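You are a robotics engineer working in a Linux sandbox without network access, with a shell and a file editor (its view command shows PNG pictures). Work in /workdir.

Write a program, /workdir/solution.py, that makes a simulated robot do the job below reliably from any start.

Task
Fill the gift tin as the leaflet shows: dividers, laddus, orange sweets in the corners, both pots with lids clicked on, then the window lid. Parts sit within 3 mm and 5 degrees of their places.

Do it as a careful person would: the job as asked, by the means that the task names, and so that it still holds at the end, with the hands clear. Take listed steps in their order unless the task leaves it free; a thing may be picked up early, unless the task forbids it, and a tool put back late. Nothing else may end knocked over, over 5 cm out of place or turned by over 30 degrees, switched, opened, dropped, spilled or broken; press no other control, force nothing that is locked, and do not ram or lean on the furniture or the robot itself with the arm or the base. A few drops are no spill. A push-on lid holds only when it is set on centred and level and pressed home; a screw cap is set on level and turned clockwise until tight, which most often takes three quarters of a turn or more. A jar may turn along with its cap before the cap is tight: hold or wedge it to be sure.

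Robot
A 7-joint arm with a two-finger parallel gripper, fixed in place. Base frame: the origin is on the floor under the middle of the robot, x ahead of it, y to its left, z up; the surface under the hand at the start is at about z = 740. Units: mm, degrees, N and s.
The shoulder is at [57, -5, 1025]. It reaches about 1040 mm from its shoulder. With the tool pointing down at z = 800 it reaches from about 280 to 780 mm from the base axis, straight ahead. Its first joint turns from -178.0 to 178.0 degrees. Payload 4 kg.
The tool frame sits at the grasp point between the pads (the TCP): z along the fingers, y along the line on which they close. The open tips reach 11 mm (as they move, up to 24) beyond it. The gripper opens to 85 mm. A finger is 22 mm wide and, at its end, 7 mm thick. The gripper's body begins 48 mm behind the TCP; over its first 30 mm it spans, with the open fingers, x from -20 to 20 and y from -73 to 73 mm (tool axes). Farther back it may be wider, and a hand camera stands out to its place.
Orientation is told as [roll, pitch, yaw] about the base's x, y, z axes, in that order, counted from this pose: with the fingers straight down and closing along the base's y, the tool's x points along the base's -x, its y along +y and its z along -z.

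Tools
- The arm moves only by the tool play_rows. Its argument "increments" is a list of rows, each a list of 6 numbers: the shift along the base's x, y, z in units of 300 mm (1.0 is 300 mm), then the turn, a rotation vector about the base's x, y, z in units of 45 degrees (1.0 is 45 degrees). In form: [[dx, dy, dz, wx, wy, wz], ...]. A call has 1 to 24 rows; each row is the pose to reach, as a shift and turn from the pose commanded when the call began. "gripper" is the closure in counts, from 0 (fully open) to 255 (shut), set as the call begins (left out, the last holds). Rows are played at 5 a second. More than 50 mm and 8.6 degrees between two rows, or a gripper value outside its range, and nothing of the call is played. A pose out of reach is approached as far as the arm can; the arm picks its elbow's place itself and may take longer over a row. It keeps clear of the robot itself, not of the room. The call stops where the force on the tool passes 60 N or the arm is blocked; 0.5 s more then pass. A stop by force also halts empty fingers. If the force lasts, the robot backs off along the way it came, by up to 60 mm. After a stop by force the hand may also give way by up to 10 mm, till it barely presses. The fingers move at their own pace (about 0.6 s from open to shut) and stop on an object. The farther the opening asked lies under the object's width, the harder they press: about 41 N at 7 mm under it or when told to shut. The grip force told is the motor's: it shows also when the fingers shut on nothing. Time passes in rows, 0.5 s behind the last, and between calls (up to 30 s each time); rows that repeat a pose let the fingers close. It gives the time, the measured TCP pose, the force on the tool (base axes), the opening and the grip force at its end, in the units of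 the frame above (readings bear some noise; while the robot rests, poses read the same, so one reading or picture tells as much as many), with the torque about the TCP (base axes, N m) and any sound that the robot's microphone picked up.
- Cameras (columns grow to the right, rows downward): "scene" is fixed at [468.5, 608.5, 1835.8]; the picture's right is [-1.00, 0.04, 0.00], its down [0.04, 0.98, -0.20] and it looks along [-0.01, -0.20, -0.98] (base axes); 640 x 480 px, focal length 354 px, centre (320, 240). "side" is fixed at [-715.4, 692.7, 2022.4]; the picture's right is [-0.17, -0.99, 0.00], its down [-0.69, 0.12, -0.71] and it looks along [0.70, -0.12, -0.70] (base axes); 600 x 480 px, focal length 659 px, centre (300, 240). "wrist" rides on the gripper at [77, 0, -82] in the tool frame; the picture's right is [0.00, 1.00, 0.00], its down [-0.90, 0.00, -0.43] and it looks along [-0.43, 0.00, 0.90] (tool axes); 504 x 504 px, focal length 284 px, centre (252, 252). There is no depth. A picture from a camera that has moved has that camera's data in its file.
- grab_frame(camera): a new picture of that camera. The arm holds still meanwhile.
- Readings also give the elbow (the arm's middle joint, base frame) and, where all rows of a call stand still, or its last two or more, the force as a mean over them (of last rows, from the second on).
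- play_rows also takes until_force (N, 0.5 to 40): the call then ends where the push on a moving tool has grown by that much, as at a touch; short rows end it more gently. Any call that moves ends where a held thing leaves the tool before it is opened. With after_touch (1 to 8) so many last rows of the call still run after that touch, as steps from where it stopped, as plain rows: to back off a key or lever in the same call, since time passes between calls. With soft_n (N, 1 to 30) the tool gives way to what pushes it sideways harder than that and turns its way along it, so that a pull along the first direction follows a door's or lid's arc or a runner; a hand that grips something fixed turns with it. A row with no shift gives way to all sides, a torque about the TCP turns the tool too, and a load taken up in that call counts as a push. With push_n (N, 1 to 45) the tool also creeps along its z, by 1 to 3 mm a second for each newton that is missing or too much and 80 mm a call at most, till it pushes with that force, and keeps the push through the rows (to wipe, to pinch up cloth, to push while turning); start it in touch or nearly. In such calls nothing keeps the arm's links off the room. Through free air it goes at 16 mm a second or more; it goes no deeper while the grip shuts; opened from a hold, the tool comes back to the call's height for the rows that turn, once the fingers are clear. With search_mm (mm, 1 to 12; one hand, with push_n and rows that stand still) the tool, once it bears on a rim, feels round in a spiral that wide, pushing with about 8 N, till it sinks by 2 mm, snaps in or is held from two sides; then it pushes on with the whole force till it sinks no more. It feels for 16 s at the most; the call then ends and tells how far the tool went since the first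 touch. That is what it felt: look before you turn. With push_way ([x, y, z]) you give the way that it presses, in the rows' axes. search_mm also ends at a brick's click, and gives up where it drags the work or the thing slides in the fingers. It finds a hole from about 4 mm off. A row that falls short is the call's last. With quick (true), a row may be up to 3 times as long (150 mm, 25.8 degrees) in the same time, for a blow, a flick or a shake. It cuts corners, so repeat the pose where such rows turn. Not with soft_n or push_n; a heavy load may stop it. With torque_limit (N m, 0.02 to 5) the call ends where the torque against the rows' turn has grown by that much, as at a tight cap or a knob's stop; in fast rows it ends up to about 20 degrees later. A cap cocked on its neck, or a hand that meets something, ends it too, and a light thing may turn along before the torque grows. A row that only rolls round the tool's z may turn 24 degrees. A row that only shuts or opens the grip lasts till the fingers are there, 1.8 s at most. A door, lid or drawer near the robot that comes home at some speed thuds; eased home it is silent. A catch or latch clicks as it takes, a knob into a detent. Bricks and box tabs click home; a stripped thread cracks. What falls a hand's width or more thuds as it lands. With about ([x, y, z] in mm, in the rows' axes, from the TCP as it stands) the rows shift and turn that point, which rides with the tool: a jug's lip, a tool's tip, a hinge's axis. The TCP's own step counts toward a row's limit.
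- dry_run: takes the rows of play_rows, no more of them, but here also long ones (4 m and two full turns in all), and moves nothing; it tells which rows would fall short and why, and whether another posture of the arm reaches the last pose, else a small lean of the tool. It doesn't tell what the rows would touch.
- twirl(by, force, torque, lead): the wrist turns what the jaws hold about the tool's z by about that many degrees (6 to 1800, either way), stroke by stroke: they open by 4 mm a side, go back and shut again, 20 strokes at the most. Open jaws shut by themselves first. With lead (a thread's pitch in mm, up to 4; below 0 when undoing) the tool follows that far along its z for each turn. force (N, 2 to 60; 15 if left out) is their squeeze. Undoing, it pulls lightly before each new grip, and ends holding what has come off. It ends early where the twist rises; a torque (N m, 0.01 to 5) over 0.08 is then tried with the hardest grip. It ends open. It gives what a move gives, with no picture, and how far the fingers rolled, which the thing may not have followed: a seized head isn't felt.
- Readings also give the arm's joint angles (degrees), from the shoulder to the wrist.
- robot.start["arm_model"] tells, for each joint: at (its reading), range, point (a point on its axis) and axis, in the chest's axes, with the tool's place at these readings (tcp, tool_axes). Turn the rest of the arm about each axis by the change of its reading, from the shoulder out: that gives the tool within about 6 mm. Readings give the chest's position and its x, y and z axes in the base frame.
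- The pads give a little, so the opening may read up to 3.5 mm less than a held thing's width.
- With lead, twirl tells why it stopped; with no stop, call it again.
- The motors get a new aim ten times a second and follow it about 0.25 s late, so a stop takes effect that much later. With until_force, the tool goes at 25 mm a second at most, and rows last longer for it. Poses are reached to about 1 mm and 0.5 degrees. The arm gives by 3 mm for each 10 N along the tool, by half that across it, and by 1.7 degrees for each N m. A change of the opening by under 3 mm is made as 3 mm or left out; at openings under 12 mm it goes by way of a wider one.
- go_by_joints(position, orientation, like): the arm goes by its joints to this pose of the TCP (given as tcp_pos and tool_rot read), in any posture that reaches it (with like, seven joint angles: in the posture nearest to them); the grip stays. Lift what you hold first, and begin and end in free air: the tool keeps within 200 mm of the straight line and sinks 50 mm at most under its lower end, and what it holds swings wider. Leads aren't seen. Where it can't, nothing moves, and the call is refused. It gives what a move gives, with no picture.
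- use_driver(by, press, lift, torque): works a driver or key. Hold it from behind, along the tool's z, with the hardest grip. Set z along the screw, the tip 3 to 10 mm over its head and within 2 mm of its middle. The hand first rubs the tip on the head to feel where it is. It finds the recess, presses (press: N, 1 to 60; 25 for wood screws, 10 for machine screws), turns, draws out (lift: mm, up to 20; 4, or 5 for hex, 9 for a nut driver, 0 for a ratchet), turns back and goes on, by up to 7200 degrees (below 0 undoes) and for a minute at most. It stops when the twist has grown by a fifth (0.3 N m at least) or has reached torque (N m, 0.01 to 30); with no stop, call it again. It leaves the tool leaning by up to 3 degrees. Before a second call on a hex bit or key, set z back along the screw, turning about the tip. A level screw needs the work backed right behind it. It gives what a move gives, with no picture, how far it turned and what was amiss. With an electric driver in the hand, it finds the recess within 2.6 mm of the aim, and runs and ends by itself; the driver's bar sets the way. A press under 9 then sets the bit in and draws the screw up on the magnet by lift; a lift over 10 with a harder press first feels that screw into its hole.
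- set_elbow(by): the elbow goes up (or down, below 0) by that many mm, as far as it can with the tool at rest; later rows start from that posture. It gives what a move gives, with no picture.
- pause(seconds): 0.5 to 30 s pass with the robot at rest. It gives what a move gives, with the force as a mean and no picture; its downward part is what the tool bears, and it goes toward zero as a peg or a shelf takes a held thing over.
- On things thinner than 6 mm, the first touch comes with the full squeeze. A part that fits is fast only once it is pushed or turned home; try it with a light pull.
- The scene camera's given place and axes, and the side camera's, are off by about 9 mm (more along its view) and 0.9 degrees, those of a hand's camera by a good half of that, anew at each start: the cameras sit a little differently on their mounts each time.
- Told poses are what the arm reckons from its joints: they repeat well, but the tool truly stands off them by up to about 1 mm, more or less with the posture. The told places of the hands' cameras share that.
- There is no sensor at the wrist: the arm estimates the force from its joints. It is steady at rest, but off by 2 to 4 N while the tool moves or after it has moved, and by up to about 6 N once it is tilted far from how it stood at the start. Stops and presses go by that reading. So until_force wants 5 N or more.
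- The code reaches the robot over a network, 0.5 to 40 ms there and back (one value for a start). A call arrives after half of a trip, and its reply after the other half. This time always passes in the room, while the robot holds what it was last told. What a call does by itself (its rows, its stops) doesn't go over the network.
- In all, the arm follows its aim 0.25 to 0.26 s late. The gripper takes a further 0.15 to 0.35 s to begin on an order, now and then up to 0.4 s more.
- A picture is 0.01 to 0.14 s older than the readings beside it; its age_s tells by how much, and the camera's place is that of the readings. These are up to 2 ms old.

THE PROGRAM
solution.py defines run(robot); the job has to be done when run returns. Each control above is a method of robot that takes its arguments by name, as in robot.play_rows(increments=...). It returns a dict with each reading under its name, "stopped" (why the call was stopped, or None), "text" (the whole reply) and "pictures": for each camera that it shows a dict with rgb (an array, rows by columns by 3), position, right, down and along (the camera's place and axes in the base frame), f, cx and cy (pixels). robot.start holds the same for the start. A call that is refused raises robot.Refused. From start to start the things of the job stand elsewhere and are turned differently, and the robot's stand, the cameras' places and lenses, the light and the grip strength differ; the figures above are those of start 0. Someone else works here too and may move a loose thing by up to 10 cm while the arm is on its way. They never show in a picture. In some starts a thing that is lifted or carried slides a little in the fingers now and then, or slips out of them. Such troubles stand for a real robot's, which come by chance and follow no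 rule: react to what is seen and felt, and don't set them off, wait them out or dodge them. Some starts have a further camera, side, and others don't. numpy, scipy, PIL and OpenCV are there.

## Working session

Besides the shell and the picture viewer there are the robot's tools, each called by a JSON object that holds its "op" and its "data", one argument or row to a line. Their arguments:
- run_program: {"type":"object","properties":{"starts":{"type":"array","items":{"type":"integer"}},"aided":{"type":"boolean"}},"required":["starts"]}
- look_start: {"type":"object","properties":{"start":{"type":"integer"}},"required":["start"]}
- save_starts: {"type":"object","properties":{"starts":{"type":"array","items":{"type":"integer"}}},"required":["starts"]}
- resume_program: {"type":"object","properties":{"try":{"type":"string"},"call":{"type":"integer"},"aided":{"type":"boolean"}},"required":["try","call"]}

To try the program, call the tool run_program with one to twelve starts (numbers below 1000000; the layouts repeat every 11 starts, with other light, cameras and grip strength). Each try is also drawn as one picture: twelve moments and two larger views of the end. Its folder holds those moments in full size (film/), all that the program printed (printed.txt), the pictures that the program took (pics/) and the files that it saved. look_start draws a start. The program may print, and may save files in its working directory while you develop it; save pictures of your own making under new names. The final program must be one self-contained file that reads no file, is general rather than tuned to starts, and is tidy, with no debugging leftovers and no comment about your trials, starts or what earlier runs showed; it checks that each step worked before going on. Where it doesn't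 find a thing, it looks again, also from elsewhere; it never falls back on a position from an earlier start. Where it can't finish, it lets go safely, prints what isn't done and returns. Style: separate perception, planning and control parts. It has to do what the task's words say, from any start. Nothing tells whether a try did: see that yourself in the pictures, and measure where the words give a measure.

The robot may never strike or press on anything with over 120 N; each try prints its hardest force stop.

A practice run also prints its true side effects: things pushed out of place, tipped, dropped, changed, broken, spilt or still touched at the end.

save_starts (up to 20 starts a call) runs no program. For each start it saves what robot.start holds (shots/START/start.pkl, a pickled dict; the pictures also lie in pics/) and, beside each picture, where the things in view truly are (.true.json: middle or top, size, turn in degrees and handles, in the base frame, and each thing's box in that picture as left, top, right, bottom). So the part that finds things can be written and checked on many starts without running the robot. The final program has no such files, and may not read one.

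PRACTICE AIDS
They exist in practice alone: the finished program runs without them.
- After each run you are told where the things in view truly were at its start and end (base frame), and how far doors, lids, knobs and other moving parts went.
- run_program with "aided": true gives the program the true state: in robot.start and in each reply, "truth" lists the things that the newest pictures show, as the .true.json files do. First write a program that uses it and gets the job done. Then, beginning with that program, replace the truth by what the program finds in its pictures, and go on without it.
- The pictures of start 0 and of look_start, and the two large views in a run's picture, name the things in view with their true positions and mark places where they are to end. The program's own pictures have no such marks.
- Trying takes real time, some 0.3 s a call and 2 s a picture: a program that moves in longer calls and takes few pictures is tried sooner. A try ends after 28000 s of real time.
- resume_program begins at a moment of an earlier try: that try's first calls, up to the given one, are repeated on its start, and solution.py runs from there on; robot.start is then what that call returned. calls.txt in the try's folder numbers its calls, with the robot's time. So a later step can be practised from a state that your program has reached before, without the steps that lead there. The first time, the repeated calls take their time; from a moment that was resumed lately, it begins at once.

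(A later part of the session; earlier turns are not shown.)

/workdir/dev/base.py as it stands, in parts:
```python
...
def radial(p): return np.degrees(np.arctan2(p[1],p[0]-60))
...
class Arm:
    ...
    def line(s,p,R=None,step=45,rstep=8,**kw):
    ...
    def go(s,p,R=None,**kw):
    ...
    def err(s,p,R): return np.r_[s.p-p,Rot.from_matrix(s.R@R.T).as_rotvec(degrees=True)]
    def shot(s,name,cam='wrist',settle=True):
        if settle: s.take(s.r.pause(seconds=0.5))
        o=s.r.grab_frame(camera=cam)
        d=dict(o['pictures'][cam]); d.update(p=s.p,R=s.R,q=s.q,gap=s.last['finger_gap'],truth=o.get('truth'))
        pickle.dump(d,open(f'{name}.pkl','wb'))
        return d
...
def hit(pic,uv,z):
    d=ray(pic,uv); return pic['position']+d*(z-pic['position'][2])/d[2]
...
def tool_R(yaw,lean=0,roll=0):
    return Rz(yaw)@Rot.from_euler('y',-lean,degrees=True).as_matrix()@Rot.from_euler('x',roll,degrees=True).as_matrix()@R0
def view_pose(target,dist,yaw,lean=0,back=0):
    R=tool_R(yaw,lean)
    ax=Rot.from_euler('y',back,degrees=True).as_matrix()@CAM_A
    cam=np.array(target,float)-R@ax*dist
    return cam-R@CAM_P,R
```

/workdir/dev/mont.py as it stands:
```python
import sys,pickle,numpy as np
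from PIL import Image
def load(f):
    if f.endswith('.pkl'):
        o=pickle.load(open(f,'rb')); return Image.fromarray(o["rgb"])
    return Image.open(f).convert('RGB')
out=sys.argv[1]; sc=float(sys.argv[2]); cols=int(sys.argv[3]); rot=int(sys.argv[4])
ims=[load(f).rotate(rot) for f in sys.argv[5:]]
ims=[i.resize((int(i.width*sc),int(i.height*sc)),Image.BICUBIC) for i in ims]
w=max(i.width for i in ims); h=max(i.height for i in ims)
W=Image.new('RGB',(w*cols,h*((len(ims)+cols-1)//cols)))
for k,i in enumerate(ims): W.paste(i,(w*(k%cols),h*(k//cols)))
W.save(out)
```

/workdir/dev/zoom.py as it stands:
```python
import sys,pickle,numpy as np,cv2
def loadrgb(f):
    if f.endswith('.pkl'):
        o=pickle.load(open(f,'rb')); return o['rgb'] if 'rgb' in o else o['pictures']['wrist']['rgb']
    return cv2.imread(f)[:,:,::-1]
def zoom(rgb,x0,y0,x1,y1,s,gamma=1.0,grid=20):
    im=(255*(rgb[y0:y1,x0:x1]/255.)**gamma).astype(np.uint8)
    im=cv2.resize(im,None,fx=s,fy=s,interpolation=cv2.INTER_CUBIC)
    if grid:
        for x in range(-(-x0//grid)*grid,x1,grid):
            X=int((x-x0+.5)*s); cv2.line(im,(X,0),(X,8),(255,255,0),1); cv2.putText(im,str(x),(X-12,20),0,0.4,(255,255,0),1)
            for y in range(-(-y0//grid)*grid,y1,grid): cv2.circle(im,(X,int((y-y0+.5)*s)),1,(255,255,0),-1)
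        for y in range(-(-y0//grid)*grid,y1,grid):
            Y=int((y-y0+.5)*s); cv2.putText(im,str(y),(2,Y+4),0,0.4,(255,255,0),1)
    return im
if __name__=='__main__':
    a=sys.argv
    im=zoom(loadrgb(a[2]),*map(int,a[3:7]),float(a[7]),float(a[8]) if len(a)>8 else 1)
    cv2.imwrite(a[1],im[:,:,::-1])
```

View /tmp/m1.png

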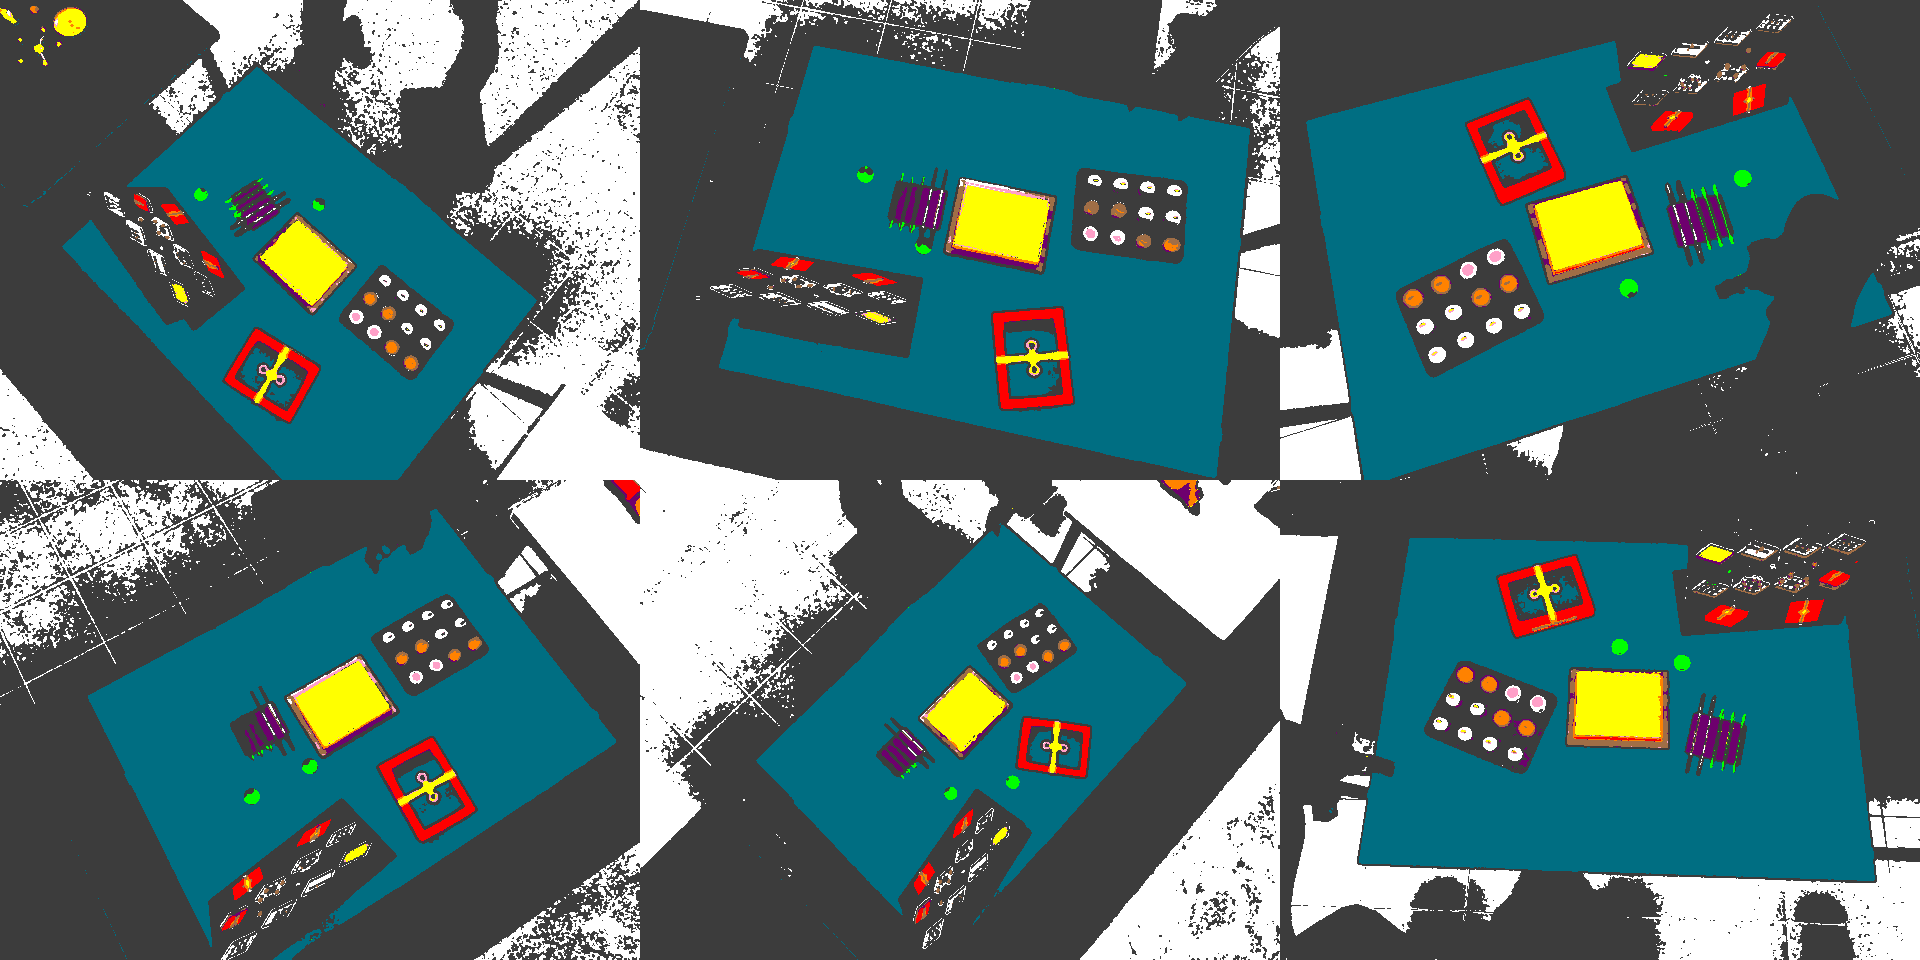

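```bash
cd /workdir; cat > dev/ex2.py <<'E'
SH=np.array([60,0,1025.])
def reach(p,R): return np.linalg.norm(p-R[:,2]*309.4-SH)
def blobs(pic):
    im=cv2.GaussianBlur(np.float32(pic['rgb']),(0,0),0.7)
    h=cv2.cvtColor(im/255,cv2.COLOR_RGB2HSV)
    m=(h[...,0]>145)&(h[...,0]<200)&(h[...,1]>0.2)&(h[...,2]>0.2)
    im=im*np.float32(np.array([80,118,114])/np.median(im[m],0))
    H,S,V=cv2.split(cv2.cvtColor(im/255,cv2.COLOR_RGB2HSV))
    def comps(m,z,close=1):
        m=cv2.morphologyEx(m.astype(np.uint8),cv2.MORPH_CLOSE,np.ones((close,close),np.uint8))
        out=[]
        for c in cv2.findContours(m,cv2.RETR_EXTERNAL,cv2.CHAIN_APPROX_NONE)[0]:
            if len(c)<12: continue
            P=np.float32([hit(pic,u,z)[:2] for u in c[:,0]])
            (x,y),(w,h),a=cv2.minAreaRect(P)
            if w<h: w,h,a=h,w,a+90
            out.append((np.array([x,y,z]),w,h,a))
        return out
    best=lambda L,w,h:min(L,key=lambda c:abs(c[1]-w)+abs(c[2]-h))
    tin=best(comps((H>33)&(H<56)&(S>.58),765,3),208,157)
    lid=best(comps((((H>335)|(H<12))&(S>.5))|((H>33)&(H<56)&(S>.58)),775,5),215,165)
    nt=comps(~((H>158)&(H<200)&(S>.18))&cv2.dilate(np.uint8((H>12)&(H<33)&(S>.55)),np.ones((1,1))).astype(bool),770)
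    caps=[c for c in comps((H>95)&(H<158)&(S>.38),748,5) if 30<c[2] and c[1]<55]
    return tin,lid,caps
def run(robot):
    a=Arm(robot)
    def look(name,t,d,rel,lean,back=15,yaw=None):
        t=np.array(t,float)
        yaw=radial(t)+rel if yaw is None else yaw
        for k in range(30):
            p,R=view_pose(t,d,yaw,lean,back)
            if reach(p,R)<715: break
            lean+=3*np.sign(np.cos(np.radians(yaw-radial(t))))
        if p[2]<800: print('low',name,p); return
        if np.linalg.norm(p-a.p)>120:
            a.line(a.p+[0,0,max(0,870-a.p[2])]-np.r_[a.p[:2]*0.05,0])
        a.go(p,R); a.shot(name)
        if np.abs(a.err(p,R)).max()>2: print(name,p.round(),a.err(p,R),a.q,lean)
    tr=robot.start['truth']
    rack=np.mean([t['centre'] for t in tr[:5]],0); ryaw=tr[0]['yaw']
    tray=np.mean([t['centre'] for t in tr[5:15]],0)
    r=np.radians(radial(tray)+25)
    a.go([60+380*np.cos(r),380*np.sin(r),1080],tool_R(radial(tray)+25+180))
    pic=a.shot('scene','scene'); a.shot('w0')
    tin,lid,caps=blobs(pic); print(tin,lid,caps)
    T=tin[0]; ty=radial(T)-90+(tin[3]-radial(T)+90+90)%180-90
    pickle.dump(dict(tin=T,ty=ty,lid=lid,caps=caps),open('meta.pk','wb'))
    look('tray0',tray,270,180,-20)
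    look('tray1',tr[15]['centre'],170,180,-15)
    look('tray2',tr[7]['centre'],165,120,-5)
    look('tray3',tr[11]['centre'],165,240,-5)
    k=0
    for y in [0,-45,-90,-135,-180]:
        for lean,d in [(-12,200),(8,220)]:
            look(f't{k}',T,d,0,lean,yaw=ty+y); k+=1
    look('rack0',rack,200,0,-15,yaw=ryaw+180)
    look('rack1',rack,170,0,0,yaw=ryaw+180)
    look('rack2',rack,200,0,-5,yaw=ryaw+250)
    for i,c in enumerate(caps):
        look(f'cap{i}a',c[0],185,180,-15); look(f'cap{i}b',c[0],175,140,0,5)
    a.go(T+[0,0,180],tool_R(radial(T)+180))
    look('lid0',lid[0],230,180,-35,5)
    look('lid1',lid[0],180,160,-35,10)
    a.go(T+[0,0,180],tool_R(radial(T)+180))
E
cat dev/base.py dev/ex2.py > solution.py
```

```text
(no output)
```

{"op": "run_program", "data": {
  "starts": [0,1,2,3,6,7,8],
  "aided": true
}}

```text
start 0: the program ran to its end; ended at 82 s after 76 calls; force stops 0; side effects: none; picture: runs/005_start0/film.png
truly, at the start (base frame, mm): long divider middle [643.0, 304.0, 762.0], turned 33.0 degrees; long divider middle [658.0, 282.0, 762.0], turned 33.0 degrees; short divider middle [673.0, 259.0, 762.0], turned 33.0 degrees; short divider middle [687.0, 236.0, 762.0], turned 33.0 degrees; short divider middle [702.0, 214.0, 762.0], turned 33.0 degrees; rava laddu middle [134.0, 655.0, 762.0], turned -42.0 degrees; rava laddu middle [184.0, 609.0, 762.0], turned -42.0 degrees; rava laddu middle [233.0, 564.0, 762.0], turned -42.0 degrees; rava laddu middle [283.0, 519.0, 762.0], turned -42.0 degrees; rava laddu middle [180.0, 705.0, 762.0], turned -42.0 degrees; rava laddu middle [230.0, 660.0, 762.0], turned -42.0 degrees; kesari sweet middle [279.0, 614.0, 762.0], turned -42.0 degrees; kesari sweet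 middle [328.0, 569.0, 762.0], turned -42.0 degrees; kesari sweet middle [226.0, 755.0, 762.0], turned -42.0 degrees; kesari sweet middle [276.0, 710.0, 762.0], turned -42.0 degrees; nut powder pot middle [325.0, 664.0, 760.0], turned -42.0 degrees
truly, at the end (base frame, mm): long divider middle [643.0, 304.0, 762.0], turned 33.0 degrees; long divider middle [658.0, 282.0, 762.0], turned 33.0 degrees; short divider middle [673.0, 259.0, 762.0], turned 33.0 degrees; short divider middle [687.0, 236.0, 762.0], turned 33.0 degrees; short divider middle [702.0, 214.0, 762.0], turned 33.0 degrees; rava laddu middle [134.0, 655.0, 762.0], turned -42.0 degrees; rava laddu middle [184.0, 609.0, 762.0], turned -42.0 degrees; rava laddu middle [233.0, 564.0, 762.0], turned -42.0 degrees; rava laddu middle [283.0, 519.0, 762.0], turned -42.0 degrees; rava laddu middle [180.0, 705.0, 762.0], turned -42.0 degrees; rava laddu middle [230.0, 660.0, 762.0], turned -42.0 degrees; kesari sweet middle [279.0, 614.0, 762.0], turned -42.0 degrees; kesari sweet middle [328.0, 569.0, 762.0], turned -42.0 degrees; kesari sweet middle [226.0, 755.0, 762.0], turned -42.0 degrees; kesari sweet middle [276.0, 710.0, 762.0], turned -42.0 degrees; nut powder pot middle [325.0, 664.0, 760.0], turned -42.0 degrees
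(array([511.69, 458.78, 765.  ]), 220.2102813720703, 172.28013610839844, 135.2635040283203) (array([511.28, 460.18, 775.  ]), 218.1537628173828, 170.67124938964844, 135.26349639892578) [(array([841.93, 227.28, 748.  ]), 43.87054443359375, 34.19259262084961, 145.7179946899414)]

start 1: the program ran to its end; ended at 88 s after 82 calls; force stops 0; side effects: none; picture: runs/005_start1/film.png
truly, at the start (base frame, mm): long divider middle [626.0, -321.0, 762.0], turned 5.0 degrees; long divider middle [628.0, -348.0, 762.0], turned 5.0 degrees; short divider middle [630.0, -375.0, 762.0], turned 5.0 degrees; short divider middle [632.0, -402.0, 762.0], turned 5.0 degrees; short divider middle [634.0, -429.0, 762.0], turned 5.0 degrees; rava laddu middle [614.0, 250.0, 762.0], turned -84.0 degrees; rava laddu middle [621.0, 184.0, 762.0], turned -84.0 degrees; rava laddu middle [629.0, 117.0, 762.0], turned -84.0 degrees; rava laddu middle [636.0, 51.0, 762.0], turned -84.0 degrees; rava laddu middle [681.0, 258.0, 762.0], turned -84.0 degrees; rava laddu middle [689.0, 191.0, 762.0], turned -84.0 degrees; kesari sweet middle [696.0, 125.0, 762.0], turned -84.0 degrees; kesari sweet middle [704.0, 58.0, 762.0], turned -84.0 degrees; kesari sweet middle [749.0, 265.0, 762.0], turned -84.0 degrees; kesari sweet middle [756.0, 199.0, 762.0], turned -84.0 degrees; nut powder pot middle [764.0, 132.0, 760.0], turned -84.0 degrees
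truly, at the end (base frame, mm): long divider middle [626.0, -321.0, 762.0], turned 5.0 degrees; long divider middle [628.0, -348.0, 762.0], turned 5.0 degrees; short divider middle [630.0, -375.0, 762.0], turned 5.0 degrees; short divider middle [632.0, -402.0, 762.0], turned 5.0 degrees; short divider middle [634.0, -429.0, 762.0], turned 5.0 degrees; rava laddu middle [614.0, 250.0, 762.0], turned -84.0 degrees; rava laddu middle [621.0, 184.0, 762.0], turned -84.0 degrees; rava laddu middle [629.0, 117.0, 762.0], turned -84.0 degrees; rava laddu middle [636.0, 51.0, 762.0], turned -84.0 degrees; rava laddu middle [681.0, 258.0, 762.0], turned -84.0 degrees; rava laddu middle [689.0, 191.0, 762.0], turned -84.0 degrees; kesari sweet middle [696.0, 125.0, 762.0], turned -84.0 degrees; kesari sweet middle [704.0, 58.0, 762.0], turned -84.0 degrees; kesari sweet middle [749.0, 265.0, 762.0], turned -84.0 degrees; kesari sweet middle [756.0, 199.0, 762.0], turned -84.0 degrees; nut powder pot middle [764.0, 132.0, 760.0], turned -84.0 degrees
(array([ 628.29, -155.94,  765.  ]), 215.16510009765625, 168.86587524414062, 89.88861083984375) (array([ 952.03, -128.79,  775.  ]), 219.0818634033203, 167.0552978515625, 9.153247833251953) [(array([ 686.55, -531.29,  748.  ]), 40.75776290893555, 36.39177322387695, 66.44458770751953), (array([ 796.46, -283.16,  748.  ]), 40.19206237792969, 39.96629333496094, 45.9639892578125)]

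start 2: the program ran to its end; ended at 91 s after 84 calls; force stops 0; side effects: none; picture: runs/005_start2/film.png
truly, at the start (base frame, mm): long divider middle [575.0, -389.0, 762.0], turned -1.0 degrees; long divider middle [575.0, -416.0, 762.0], turned -1.0 degrees; short divider middle [574.0, -443.0, 762.0], turned -1.0 degrees; short divider middle [574.0, -470.0, 762.0], turned -1.0 degrees; short divider middle [573.0, -497.0, 762.0], turned -1.0 degrees; rava laddu middle [590.0, 222.0, 762.0], turned -102.0 degrees; rava laddu middle [576.0, 157.0, 762.0], turned -102.0 degrees; rava laddu middle [562.0, 91.0, 762.0], turned -102.0 degrees; rava laddu middle [548.0, 26.0, 762.0], turned -102.0 degrees; rava laddu middle [656.0, 208.0, 762.0], turned -102.0 degrees; rava laddu middle [642.0, 142.0, 762.0], turned -102.0 degrees; kesari sweet middle [628.0, 77.0, 762.0], turned -102.0 degrees; kesari sweet middle [614.0, 11.0, 762.0], turned -102.0 degrees; kesari sweet middle [723.0, 194.0, 762.0], turned -102.0 degrees; kesari sweet middle [709.0, 128.0, 762.0], turned -102.0 degrees; nut powder pot middle [695.0, 63.0, 760.0], turned -102.0 degrees
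truly, at the end (base frame, mm): long divider middle [575.0, -389.0, 762.0], turned -1.0 degrees; long divider middle [575.0, -416.0, 762.0], turned -1.0 degrees; short divider middle [574.0, -443.0, 762.0], turned -1.0 degrees; short divider middle [574.0, -470.0, 762.0], turned -1.0 degrees; short divider middle [573.0, -497.0, 762.0], turned -1.0 degrees; rava laddu middle [590.0, 222.0, 762.0], turned -102.0 degrees; rava laddu middle [576.0, 157.0, 762.0], turned -102.0 degrees; rava laddu middle [562.0, 91.0, 762.0], turned -102.0 degrees; rava laddu middle [548.0, 26.0, 762.0], turned -102.0 degrees; rava laddu middle [656.0, 208.0, 762.0], turned -102.0 degrees; rava laddu middle [642.0, 142.0, 762.0], turned -102.0 degrees; kesari sweet middle [628.0, 77.0, 762.0], turned -102.0 degrees; kesari sweet middle [614.0, 11.0, 762.0], turned -102.0 degrees; kesari sweet middle [723.0, 194.0, 762.0], turned -102.0 degrees; kesari sweet middle [709.0, 128.0, 762.0], turned -102.0 degrees; nut powder pot middle [695.0, 63.0, 760.0], turned -102.0 degrees
(array([ 628.16, -191.82,  765.  ]), 212.81298828125, 163.44729614257812, 90.08405133336782) (array([ 621.71, -194.92,  775.  ]), 213.18263244628906, 169.2796173095703, 90.36769443750381) [(array([ 770.16, -418.15,  748.  ]), 41.551963806152344, 38.75310516357422, 13.843805313110352), (array([ 889.54, -255.51,  748.  ]), 44.472877502441406, 40.291717529296875, 15.515109062194824)]

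start 3: the program ran to its end; ended at 88 s after 82 calls; force stops 0; side effects: none; picture: runs/005_start3/film.png
truly, at the start (base frame, mm): long divider middle [647.0, -261.0, 762.0], turned 1.0 degrees; long divider middle [647.0, -288.0, 762.0], turned 1.0 degrees; short divider middle [647.0, -315.0, 762.0], turned 1.0 degrees; short divider middle [648.0, -342.0, 762.0], turned 1.0 degrees; short divider middle [648.0, -369.0, 762.0], turned 1.0 degrees; rava laddu middle [557.0, 286.0, 762.0], turned -67.0 degrees; rava laddu middle [583.0, 224.0, 762.0], turned -67.0 degrees; rava laddu middle [609.0, 162.0, 762.0], turned -67.0 degrees; rava laddu middle [636.0, 101.0, 762.0], turned -67.0 degrees; rava laddu middle [619.0, 312.0, 762.0], turned -67.0 degrees; rava laddu middle [646.0, 251.0, 762.0], turned -67.0 degrees; kesari sweet middle [672.0, 189.0, 762.0], turned -67.0 degrees; kesari sweet middle [698.0, 127.0, 762.0], turned -67.0 degrees; kesari sweet middle [682.0, 339.0, 762.0], turned -67.0 degrees; kesari sweet middle [708.0, 277.0, 762.0], turned -67.0 degrees; nut powder pot middle [734.0, 216.0, 760.0], turned -67.0 degrees
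truly, at the end (base frame, mm): long divider middle [647.0, -261.0, 762.0], turned 1.0 degrees; long divider middle [647.0, -288.0, 762.0], turned 1.0 degrees; short divider middle [647.0, -315.0, 762.0], turned 1.0 degrees; short divider middle [648.0, -342.0, 762.0], turned 1.0 degrees; short divider middle [648.0, -369.0, 762.0], turned 1.0 degrees; rava laddu middle [557.0, 286.0, 762.0], turned -67.0 degrees; rava laddu middle [583.0, 224.0, 762.0], turned -67.0 degrees; rava laddu middle [609.0, 162.0, 762.0], turned -67.0 degrees; rava laddu middle [636.0, 101.0, 762.0], turned -67.0 degrees; rava laddu middle [619.0, 312.0, 762.0], turned -67.0 degrees; rava laddu middle [646.0, 251.0, 762.0], turned -67.0 degrees; kesari sweet middle [672.0, 189.0, 762.0], turned -67.0 degrees; kesari sweet middle [698.0, 127.0, 762.0], turned -67.0 degrees; kesari sweet middle [682.0, 339.0, 762.0], turned -67.0 degrees; kesari sweet middle [708.0, 277.0, 762.0], turned -67.0 degrees; nut powder pot middle [734.0, 216.0, 760.0], turned -67.0 degrees
(array([ 645.49, -104.46,  765.  ]), 213.36721801757812, 167.4556121826172, 90.35848766565323) (array([944.84, -99.42, 775.  ]), 220.09031677246094, 166.8151397705078, 179.45000457763672) [(array([ 426.45, -325.21,  748.  ]), 36.787132263183594, 35.83126449584961, 58.72591018676758), (array([ 524.19, -460.4 ,  748.  ]), 41.05632400512695, 37.52021789550781, 56.21951675415039)]

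start 6: the program ran to its end; ended at 80 s after 77 calls; force stops 0; side effects: none; picture: runs/005_start6/film.png
truly, at the start (base frame, mm): long divider middle [630.0, -261.0, 762.0], turned 0.0 degrees; long divider middle [630.0, -288.0, 762.0], turned 0.0 degrees; short divider middle [630.0, -315.0, 762.0], turned 0.0 degrees; short divider middle [630.0, -342.0, 762.0], turned 0.0 degrees; short divider middle [630.0, -369.0, 762.0], turned 0.0 degrees; rava laddu middle [469.0, 310.0, 762.0], turned -86.0 degrees; rava laddu middle [474.0, 243.0, 762.0], turned -86.0 degrees; rava laddu middle [478.0, 176.0, 762.0], turned -86.0 degrees; rava laddu middle [483.0, 109.0, 762.0], turned -86.0 degrees; rava laddu middle [537.0, 315.0, 762.0], turned -86.0 degrees; rava laddu middle [541.0, 248.0, 762.0], turned -86.0 degrees; kesari sweet middle [546.0, 181.0, 762.0], turned -86.0 degrees; kesari sweet middle [551.0, 114.0, 762.0], turned -86.0 degrees; kesari sweet middle [605.0, 319.0, 762.0], turned -86.0 degrees; kesari sweet middle [609.0, 252.0, 762.0], turned -86.0 degrees; nut powder pot middle [614.0, 185.0, 760.0], turned -86.0 degrees
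truly, at the end (base frame, mm): long divider middle [630.0, -261.0, 762.0], turned 0.0 degrees; long divider middle [630.0, -288.0, 762.0], turned 0.0 degrees; short divider middle [630.0, -315.0, 762.0], turned 0.0 degrees; short divider middle [630.0, -342.0, 762.0], turned 0.0 degrees; short divider middle [630.0, -369.0, 762.0], turned 0.0 degrees; rava laddu middle [469.0, 310.0, 762.0], turned -86.0 degrees; rava laddu middle [474.0, 243.0, 762.0], turned -86.0 degrees; rava laddu middle [478.0, 176.0, 762.0], turned -86.0 degrees; rava laddu middle [483.0, 109.0, 762.0], turned -86.0 degrees; rava laddu middle [537.0, 315.0, 762.0], turned -86.0 degrees; rava laddu middle [541.0, 248.0, 762.0], turned -86.0 degrees; kesari sweet middle [546.0, 181.0, 762.0], turned -86.0 degrees; kesari sweet middle [551.0, 114.0, 762.0], turned -86.0 degrees; kesari sweet middle [605.0, 319.0, 762.0], turned -86.0 degrees; kesari sweet middle [609.0, 252.0, 762.0], turned -86.0 degrees; nut powder pot middle [614.0, 185.0, 760.0], turned -86.0 degrees
(array([619.18, -95.08, 765.  ]), 219.80120849609375, 161.35606384277344, 89.48456573486328) (array([623.8 , -95.22, 775.  ]), 218.0509033203125, 163.6983642578125, 89.86746215820312) [(array([ 558.16, -466.31,  748.  ]), 40.42635726928711, 37.06359100341797, 55.94158172607422)]

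start 7: the program ran to its end; ended at 98 s after 93 calls; force stops 0; side effects: none; picture: runs/005_start7/film.png
truly, at the start (base frame, mm): long divider middle [623.0, -389.0, 762.0], turned -13.0 degrees; long divider middle [617.0, -415.0, 762.0], turned -13.0 degrees; short divider middle [611.0, -442.0, 762.0], turned -13.0 degrees; short divider middle [605.0, -468.0, 762.0], turned -13.0 degrees; short divider middle [599.0, -494.0, 762.0], turned -13.0 degrees; rava laddu middle [627.0, 235.0, 762.0], turned -110.0 degrees; rava laddu middle [604.0, 172.0, 762.0], turned -110.0 degrees; rava laddu middle [581.0, 109.0, 762.0], turned -110.0 degrees; rava laddu middle [558.0, 46.0, 762.0], turned -110.0 degrees; rava laddu middle [691.0, 211.0, 762.0], turned -110.0 degrees; rava laddu middle [668.0, 149.0, 762.0], turned -110.0 degrees; kesari sweet middle [645.0, 86.0, 762.0], turned -110.0 degrees; kesari sweet middle [622.0, 23.0, 762.0], turned -110.0 degrees; kesari sweet middle [755.0, 188.0, 762.0], turned -110.0 degrees; kesari sweet middle [732.0, 125.0, 762.0], turned -110.0 degrees; nut powder pot middle [709.0, 62.0, 760.0], turned -110.0 degrees
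truly, at the end (base frame, mm): long divider middle [623.0, -389.0, 762.0], turned -13.0 degrees; long divider middle [617.0, -415.0, 762.0], turned -13.0 degrees; short divider middle [611.0, -442.0, 762.0], turned -13.0 degrees; short divider middle [605.0, -468.0, 762.0], turned -13.0 degrees; short divider middle [599.0, -494.0, 762.0], turned -13.0 degrees; rava laddu middle [627.0, 235.0, 762.0], turned -110.0 degrees; rava laddu middle [604.0, 172.0, 762.0], turned -110.0 degrees; rava laddu middle [581.0, 109.0, 762.0], turned -110.0 degrees; rava laddu middle [558.0, 46.0, 762.0], turned -110.0 degrees; rava laddu middle [691.0, 211.0, 762.0], turned -110.0 degrees; rava laddu middle [668.0, 149.0, 762.0], turned -110.0 degrees; kesari sweet middle [645.0, 86.0, 762.0], turned -110.0 degrees; kesari sweet middle [622.0, 23.0, 762.0], turned -110.0 degrees; kesari sweet middle [755.0, 188.0, 762.0], turned -110.0 degrees; kesari sweet middle [732.0, 125.0, 762.0], turned -110.0 degrees; nut powder pot middle [709.0, 62.0, 760.0], turned -110.0 degrees
(array([ 679.34, -201.7 ,  765.  ]), 215.35043334960938, 165.4580535888672, 90.31734484434128) (array([ 679.38, -200.78,  775.  ]), 213.46307373046875, 164.00799560546875, 90.31734347343445) [(array([ 844.23, -197.49,  748.  ]), 41.44867706298828, 38.48849868774414, 9.671605110168457), (array([ 804.79, -360.47,  748.  ]), 41.31292724609375, 40.691131591796875, 144.34686279296875), (array([ 655.46, -501.02,  748.  ]), 36.27615737915039, 32.51622772216797, 68.06014251708984)]
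rack2 [ 670. -351.  818.] [-82.13 -36.55  31.29  19.86 -49.22 -34.69] [-23.4  82.   12.4   3.1  17.6 111.3  41. ] 85.0

start 8: the program ran to its end; ended at 90 s after 84 calls; force stops 0; side effects: none; picture: runs/005_start8/film.png
truly, at the start (base frame, mm): long divider middle [629.0, -301.0, 762.0], turned -4.0 degrees; long divider middle [627.0, -328.0, 762.0], turned -4.0 degrees; short divider middle [625.0, -355.0, 762.0], turned -4.0 degrees; short divider middle [623.0, -382.0, 762.0], turned -4.0 degrees; short divider middle [622.0, -409.0, 762.0], turned -4.0 degrees; rava laddu middle [505.0, 295.0, 762.0], turned -79.0 degrees; rava laddu middle [518.0, 229.0, 762.0], turned -79.0 degrees; rava laddu middle [530.0, 163.0, 762.0], turned -79.0 degrees; rava laddu middle [542.0, 97.0, 762.0], turned -79.0 degrees; rava laddu middle [572.0, 307.0, 762.0], turned -79.0 degrees; rava laddu middle [585.0, 241.0, 762.0], turned -79.0 degrees; kesari sweet middle [597.0, 175.0, 762.0], turned -79.0 degrees; kesari sweet middle [609.0, 109.0, 762.0], turned -79.0 degrees; kesari sweet middle [639.0, 319.0, 762.0], turned -79.0 degrees; kesari sweet middle [651.0, 254.0, 762.0], turned -79.0 degrees; nut powder pot middle [664.0, 188.0, 760.0], turned -79.0 degrees
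truly, at the end (base frame, mm): long divider middle [629.0, -301.0, 762.0], turned -4.0 degrees; long divider middle [627.0, -328.0, 762.0], turned -4.0 degrees; short divider middle [625.0, -355.0, 762.0], turned -4.0 degrees; short divider middle [623.0, -382.0, 762.0], turned -4.0 degrees; short divider middle [622.0, -409.0, 762.0], turned -4.0 degrees; rava laddu middle [505.0, 295.0, 762.0], turned -79.0 degrees; rava laddu middle [518.0, 229.0, 762.0], turned -79.0 degrees; rava laddu middle [530.0, 163.0, 762.0], turned -79.0 degrees; rava laddu middle [542.0, 97.0, 762.0], turned -79.0 degrees; rava laddu middle [572.0, 307.0, 762.0], turned -79.0 degrees; rava laddu middle [585.0, 241.0, 762.0], turned -79.0 degrees; kesari sweet middle [597.0, 175.0, 762.0], turned -79.0 degrees; kesari sweet middle [609.0, 109.0, 762.0], turned -79.0 degrees; kesari sweet middle [639.0, 319.0, 762.0], turned -79.0 degrees; kesari sweet middle [651.0, 254.0, 762.0], turned -79.0 degrees; nut powder pot middle [664.0, 188.0, 760.0], turned -79.0 degrees
(array([691.95, -87.57, 765.  ]), 215.5369873046875, 167.85443115234375, 90.98490101099014) (array([685.17, -86.87, 775.  ]), 213.94544982910156, 173.38748168945312, 90.87718611955643) [(array([ 526.25, -133.15,  748.  ]), 41.20536422729492, 38.15409469604492, 114.60640335083008), (array([ 703.82, -480.37,  748.  ]), 42.734439849853516, 41.25635528564453, 159.4076919555664)]
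```

```bash
cd /workdir; cat > /tmp/a.py <<'E'
import sys; sys.path.insert(0,'dev')
from base import *
import glob
for s in [0,1,2,3,6,7,8]:
  A=[];B=[];W=[];ag=[]
  for f in sorted(glob.glob(f'runs/005_start{s}/*.pkl')):
    if 'scene' in f: continue
    d=pickle.load(open(f,'rb'))
    A.append(np.c_[d['R'],np.eye(3)]); B.append(d['position']-d['p'])
    C=np.c_[d['right'],d['down'],d['along']]
    W.append(Rot.from_matrix(d['R'].T@C)); ag.append(d['age_s'])
  A=np.vstack(A);B=np.hstack(B); x=np.linalg.lstsq(A,B,rcond=None)[0]; 
  m=Rot.concatenate(W).mean(); print(s,x,(A@x-B).reshape(-1,3).std(0),m.as_matrix()[:,2]*100,np.std([(w*m.inv()).as_rotvec(degrees=True) for w in W],axis=0),min(ag),max(ag))
E
python3 /tmp/a.py; cd runs; python3 ../dev/mont.py /tmp/m1.png 0.75 5 180 005_start{1,6,8}/{t1,t4,t7,rack0,tray0}.pkl
```

```text
0 [ 76.87   0.04 -81.58  -0.84  -0.64  -0.39] [0.16 0.17 0.14] [-43.05  -0.01  90.26] [0.04 0.04 0.03] 0.108 0.141
1 [ 74.83  -0.06 -77.31  -0.6    0.37  -0.33] [0.1  0.14 0.12] [-43.01  -0.03  90.28] [0.03 0.04 0.03] 0.015 0.046
2 [ 76.86  -0.01 -81.37   0.01   0.86  -0.13] [0.13 0.17 0.14] [-43.1    0.06  90.23] [0.05 0.04 0.04] 0.025 0.057
3 [ 76.93   0.02 -81.31   0.16   0.91  -0.06] [0.16 0.14 0.19] [-43.04   0.06  90.27] [0.02 0.05 0.03] 0.082 0.115
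6 [ 76.99   0.   -81.77  -0.88   0.17  -0.54] [0.15 0.13 0.14] [-43.04  -0.    90.27] [0.03 0.04 0.03] 0.088 0.117
7 [ 76.84   0.01 -81.39  -0.26   1.05  -0.29] [0.13 0.17 0.15] [-43.02   0.03  90.27] [0.03 0.03 0.03] 0.02 0.05
8 [ 76.95  -0.   -81.69  -0.81  -0.08  -0.48] [0.18 0.16 0.13] [-43.1    0.09  90.24] [0.05 0.04 0.03] 0.111 0.141
```

View /tmp/m1.png

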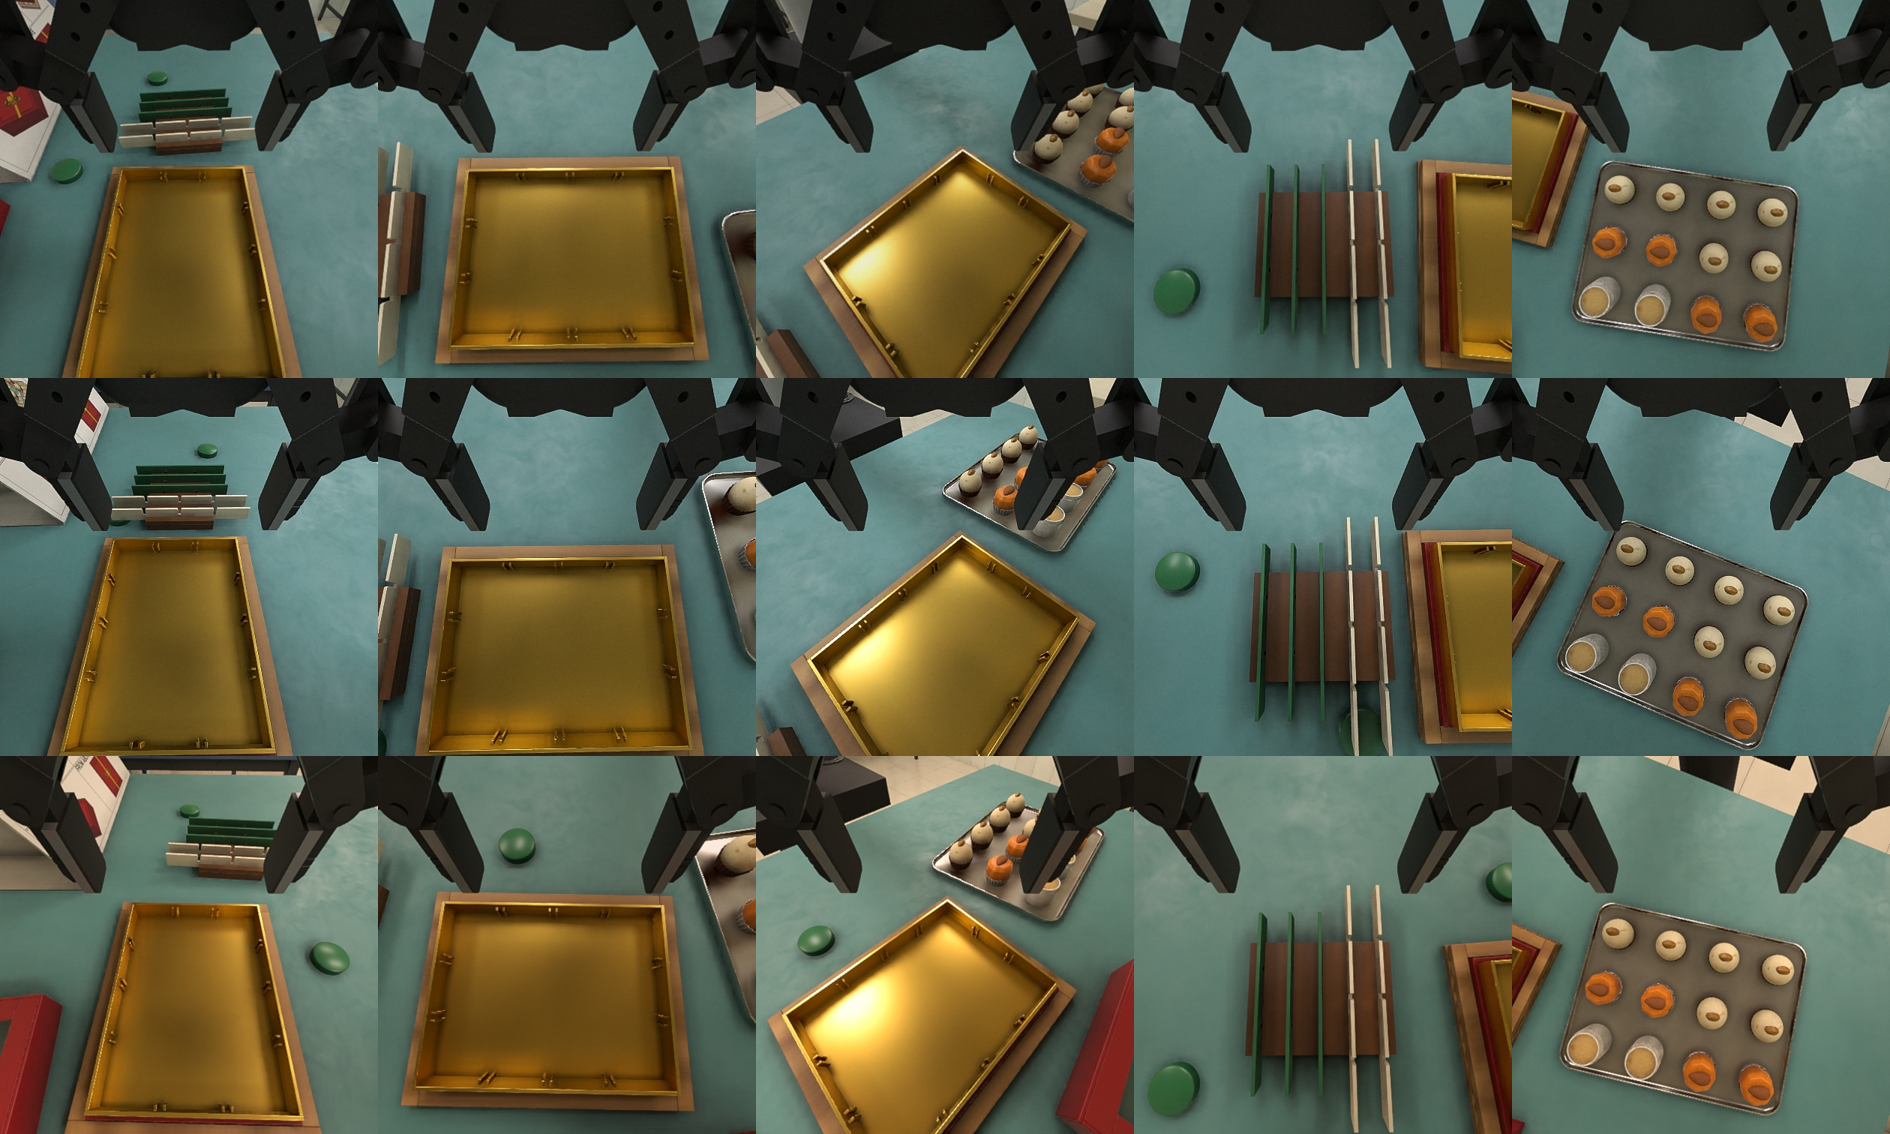

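```bash
cd /workdir; cat > /tmp/a.py <<'E'
import sys; sys.path.insert(0,'dev')
from zoom import *
a=zoom(loadrgb('runs/004_start4/rib1.pkl'),320,180,504,270,5)
b=zoom(loadrgb('runs/004_start4/rib0.pkl'),160,180,344,270,5)
c=zoom(loadrgb('runs/004_start4/rib0.pkl'),320,180,504,270,5)
d=zoom(loadrgb('runs/004_start4/rib2.pkl'),320,180,504,270,5)
e=zoom(loadrgb('runs/004_start4/rib0.pkl'),250,30,434,120,5)
f=zoom(loadrgb('runs/004_start4/rack1.pkl'),30,20,214,110,5)
cv2.imwrite('/tmp/m1.png',np.vstack([np.hstack([a,b]),np.hstack([c,d]),np.hstack([e,f])])[:,:,::-1])
E
python3 /tmp/a.py
```

```text
(no output)
```

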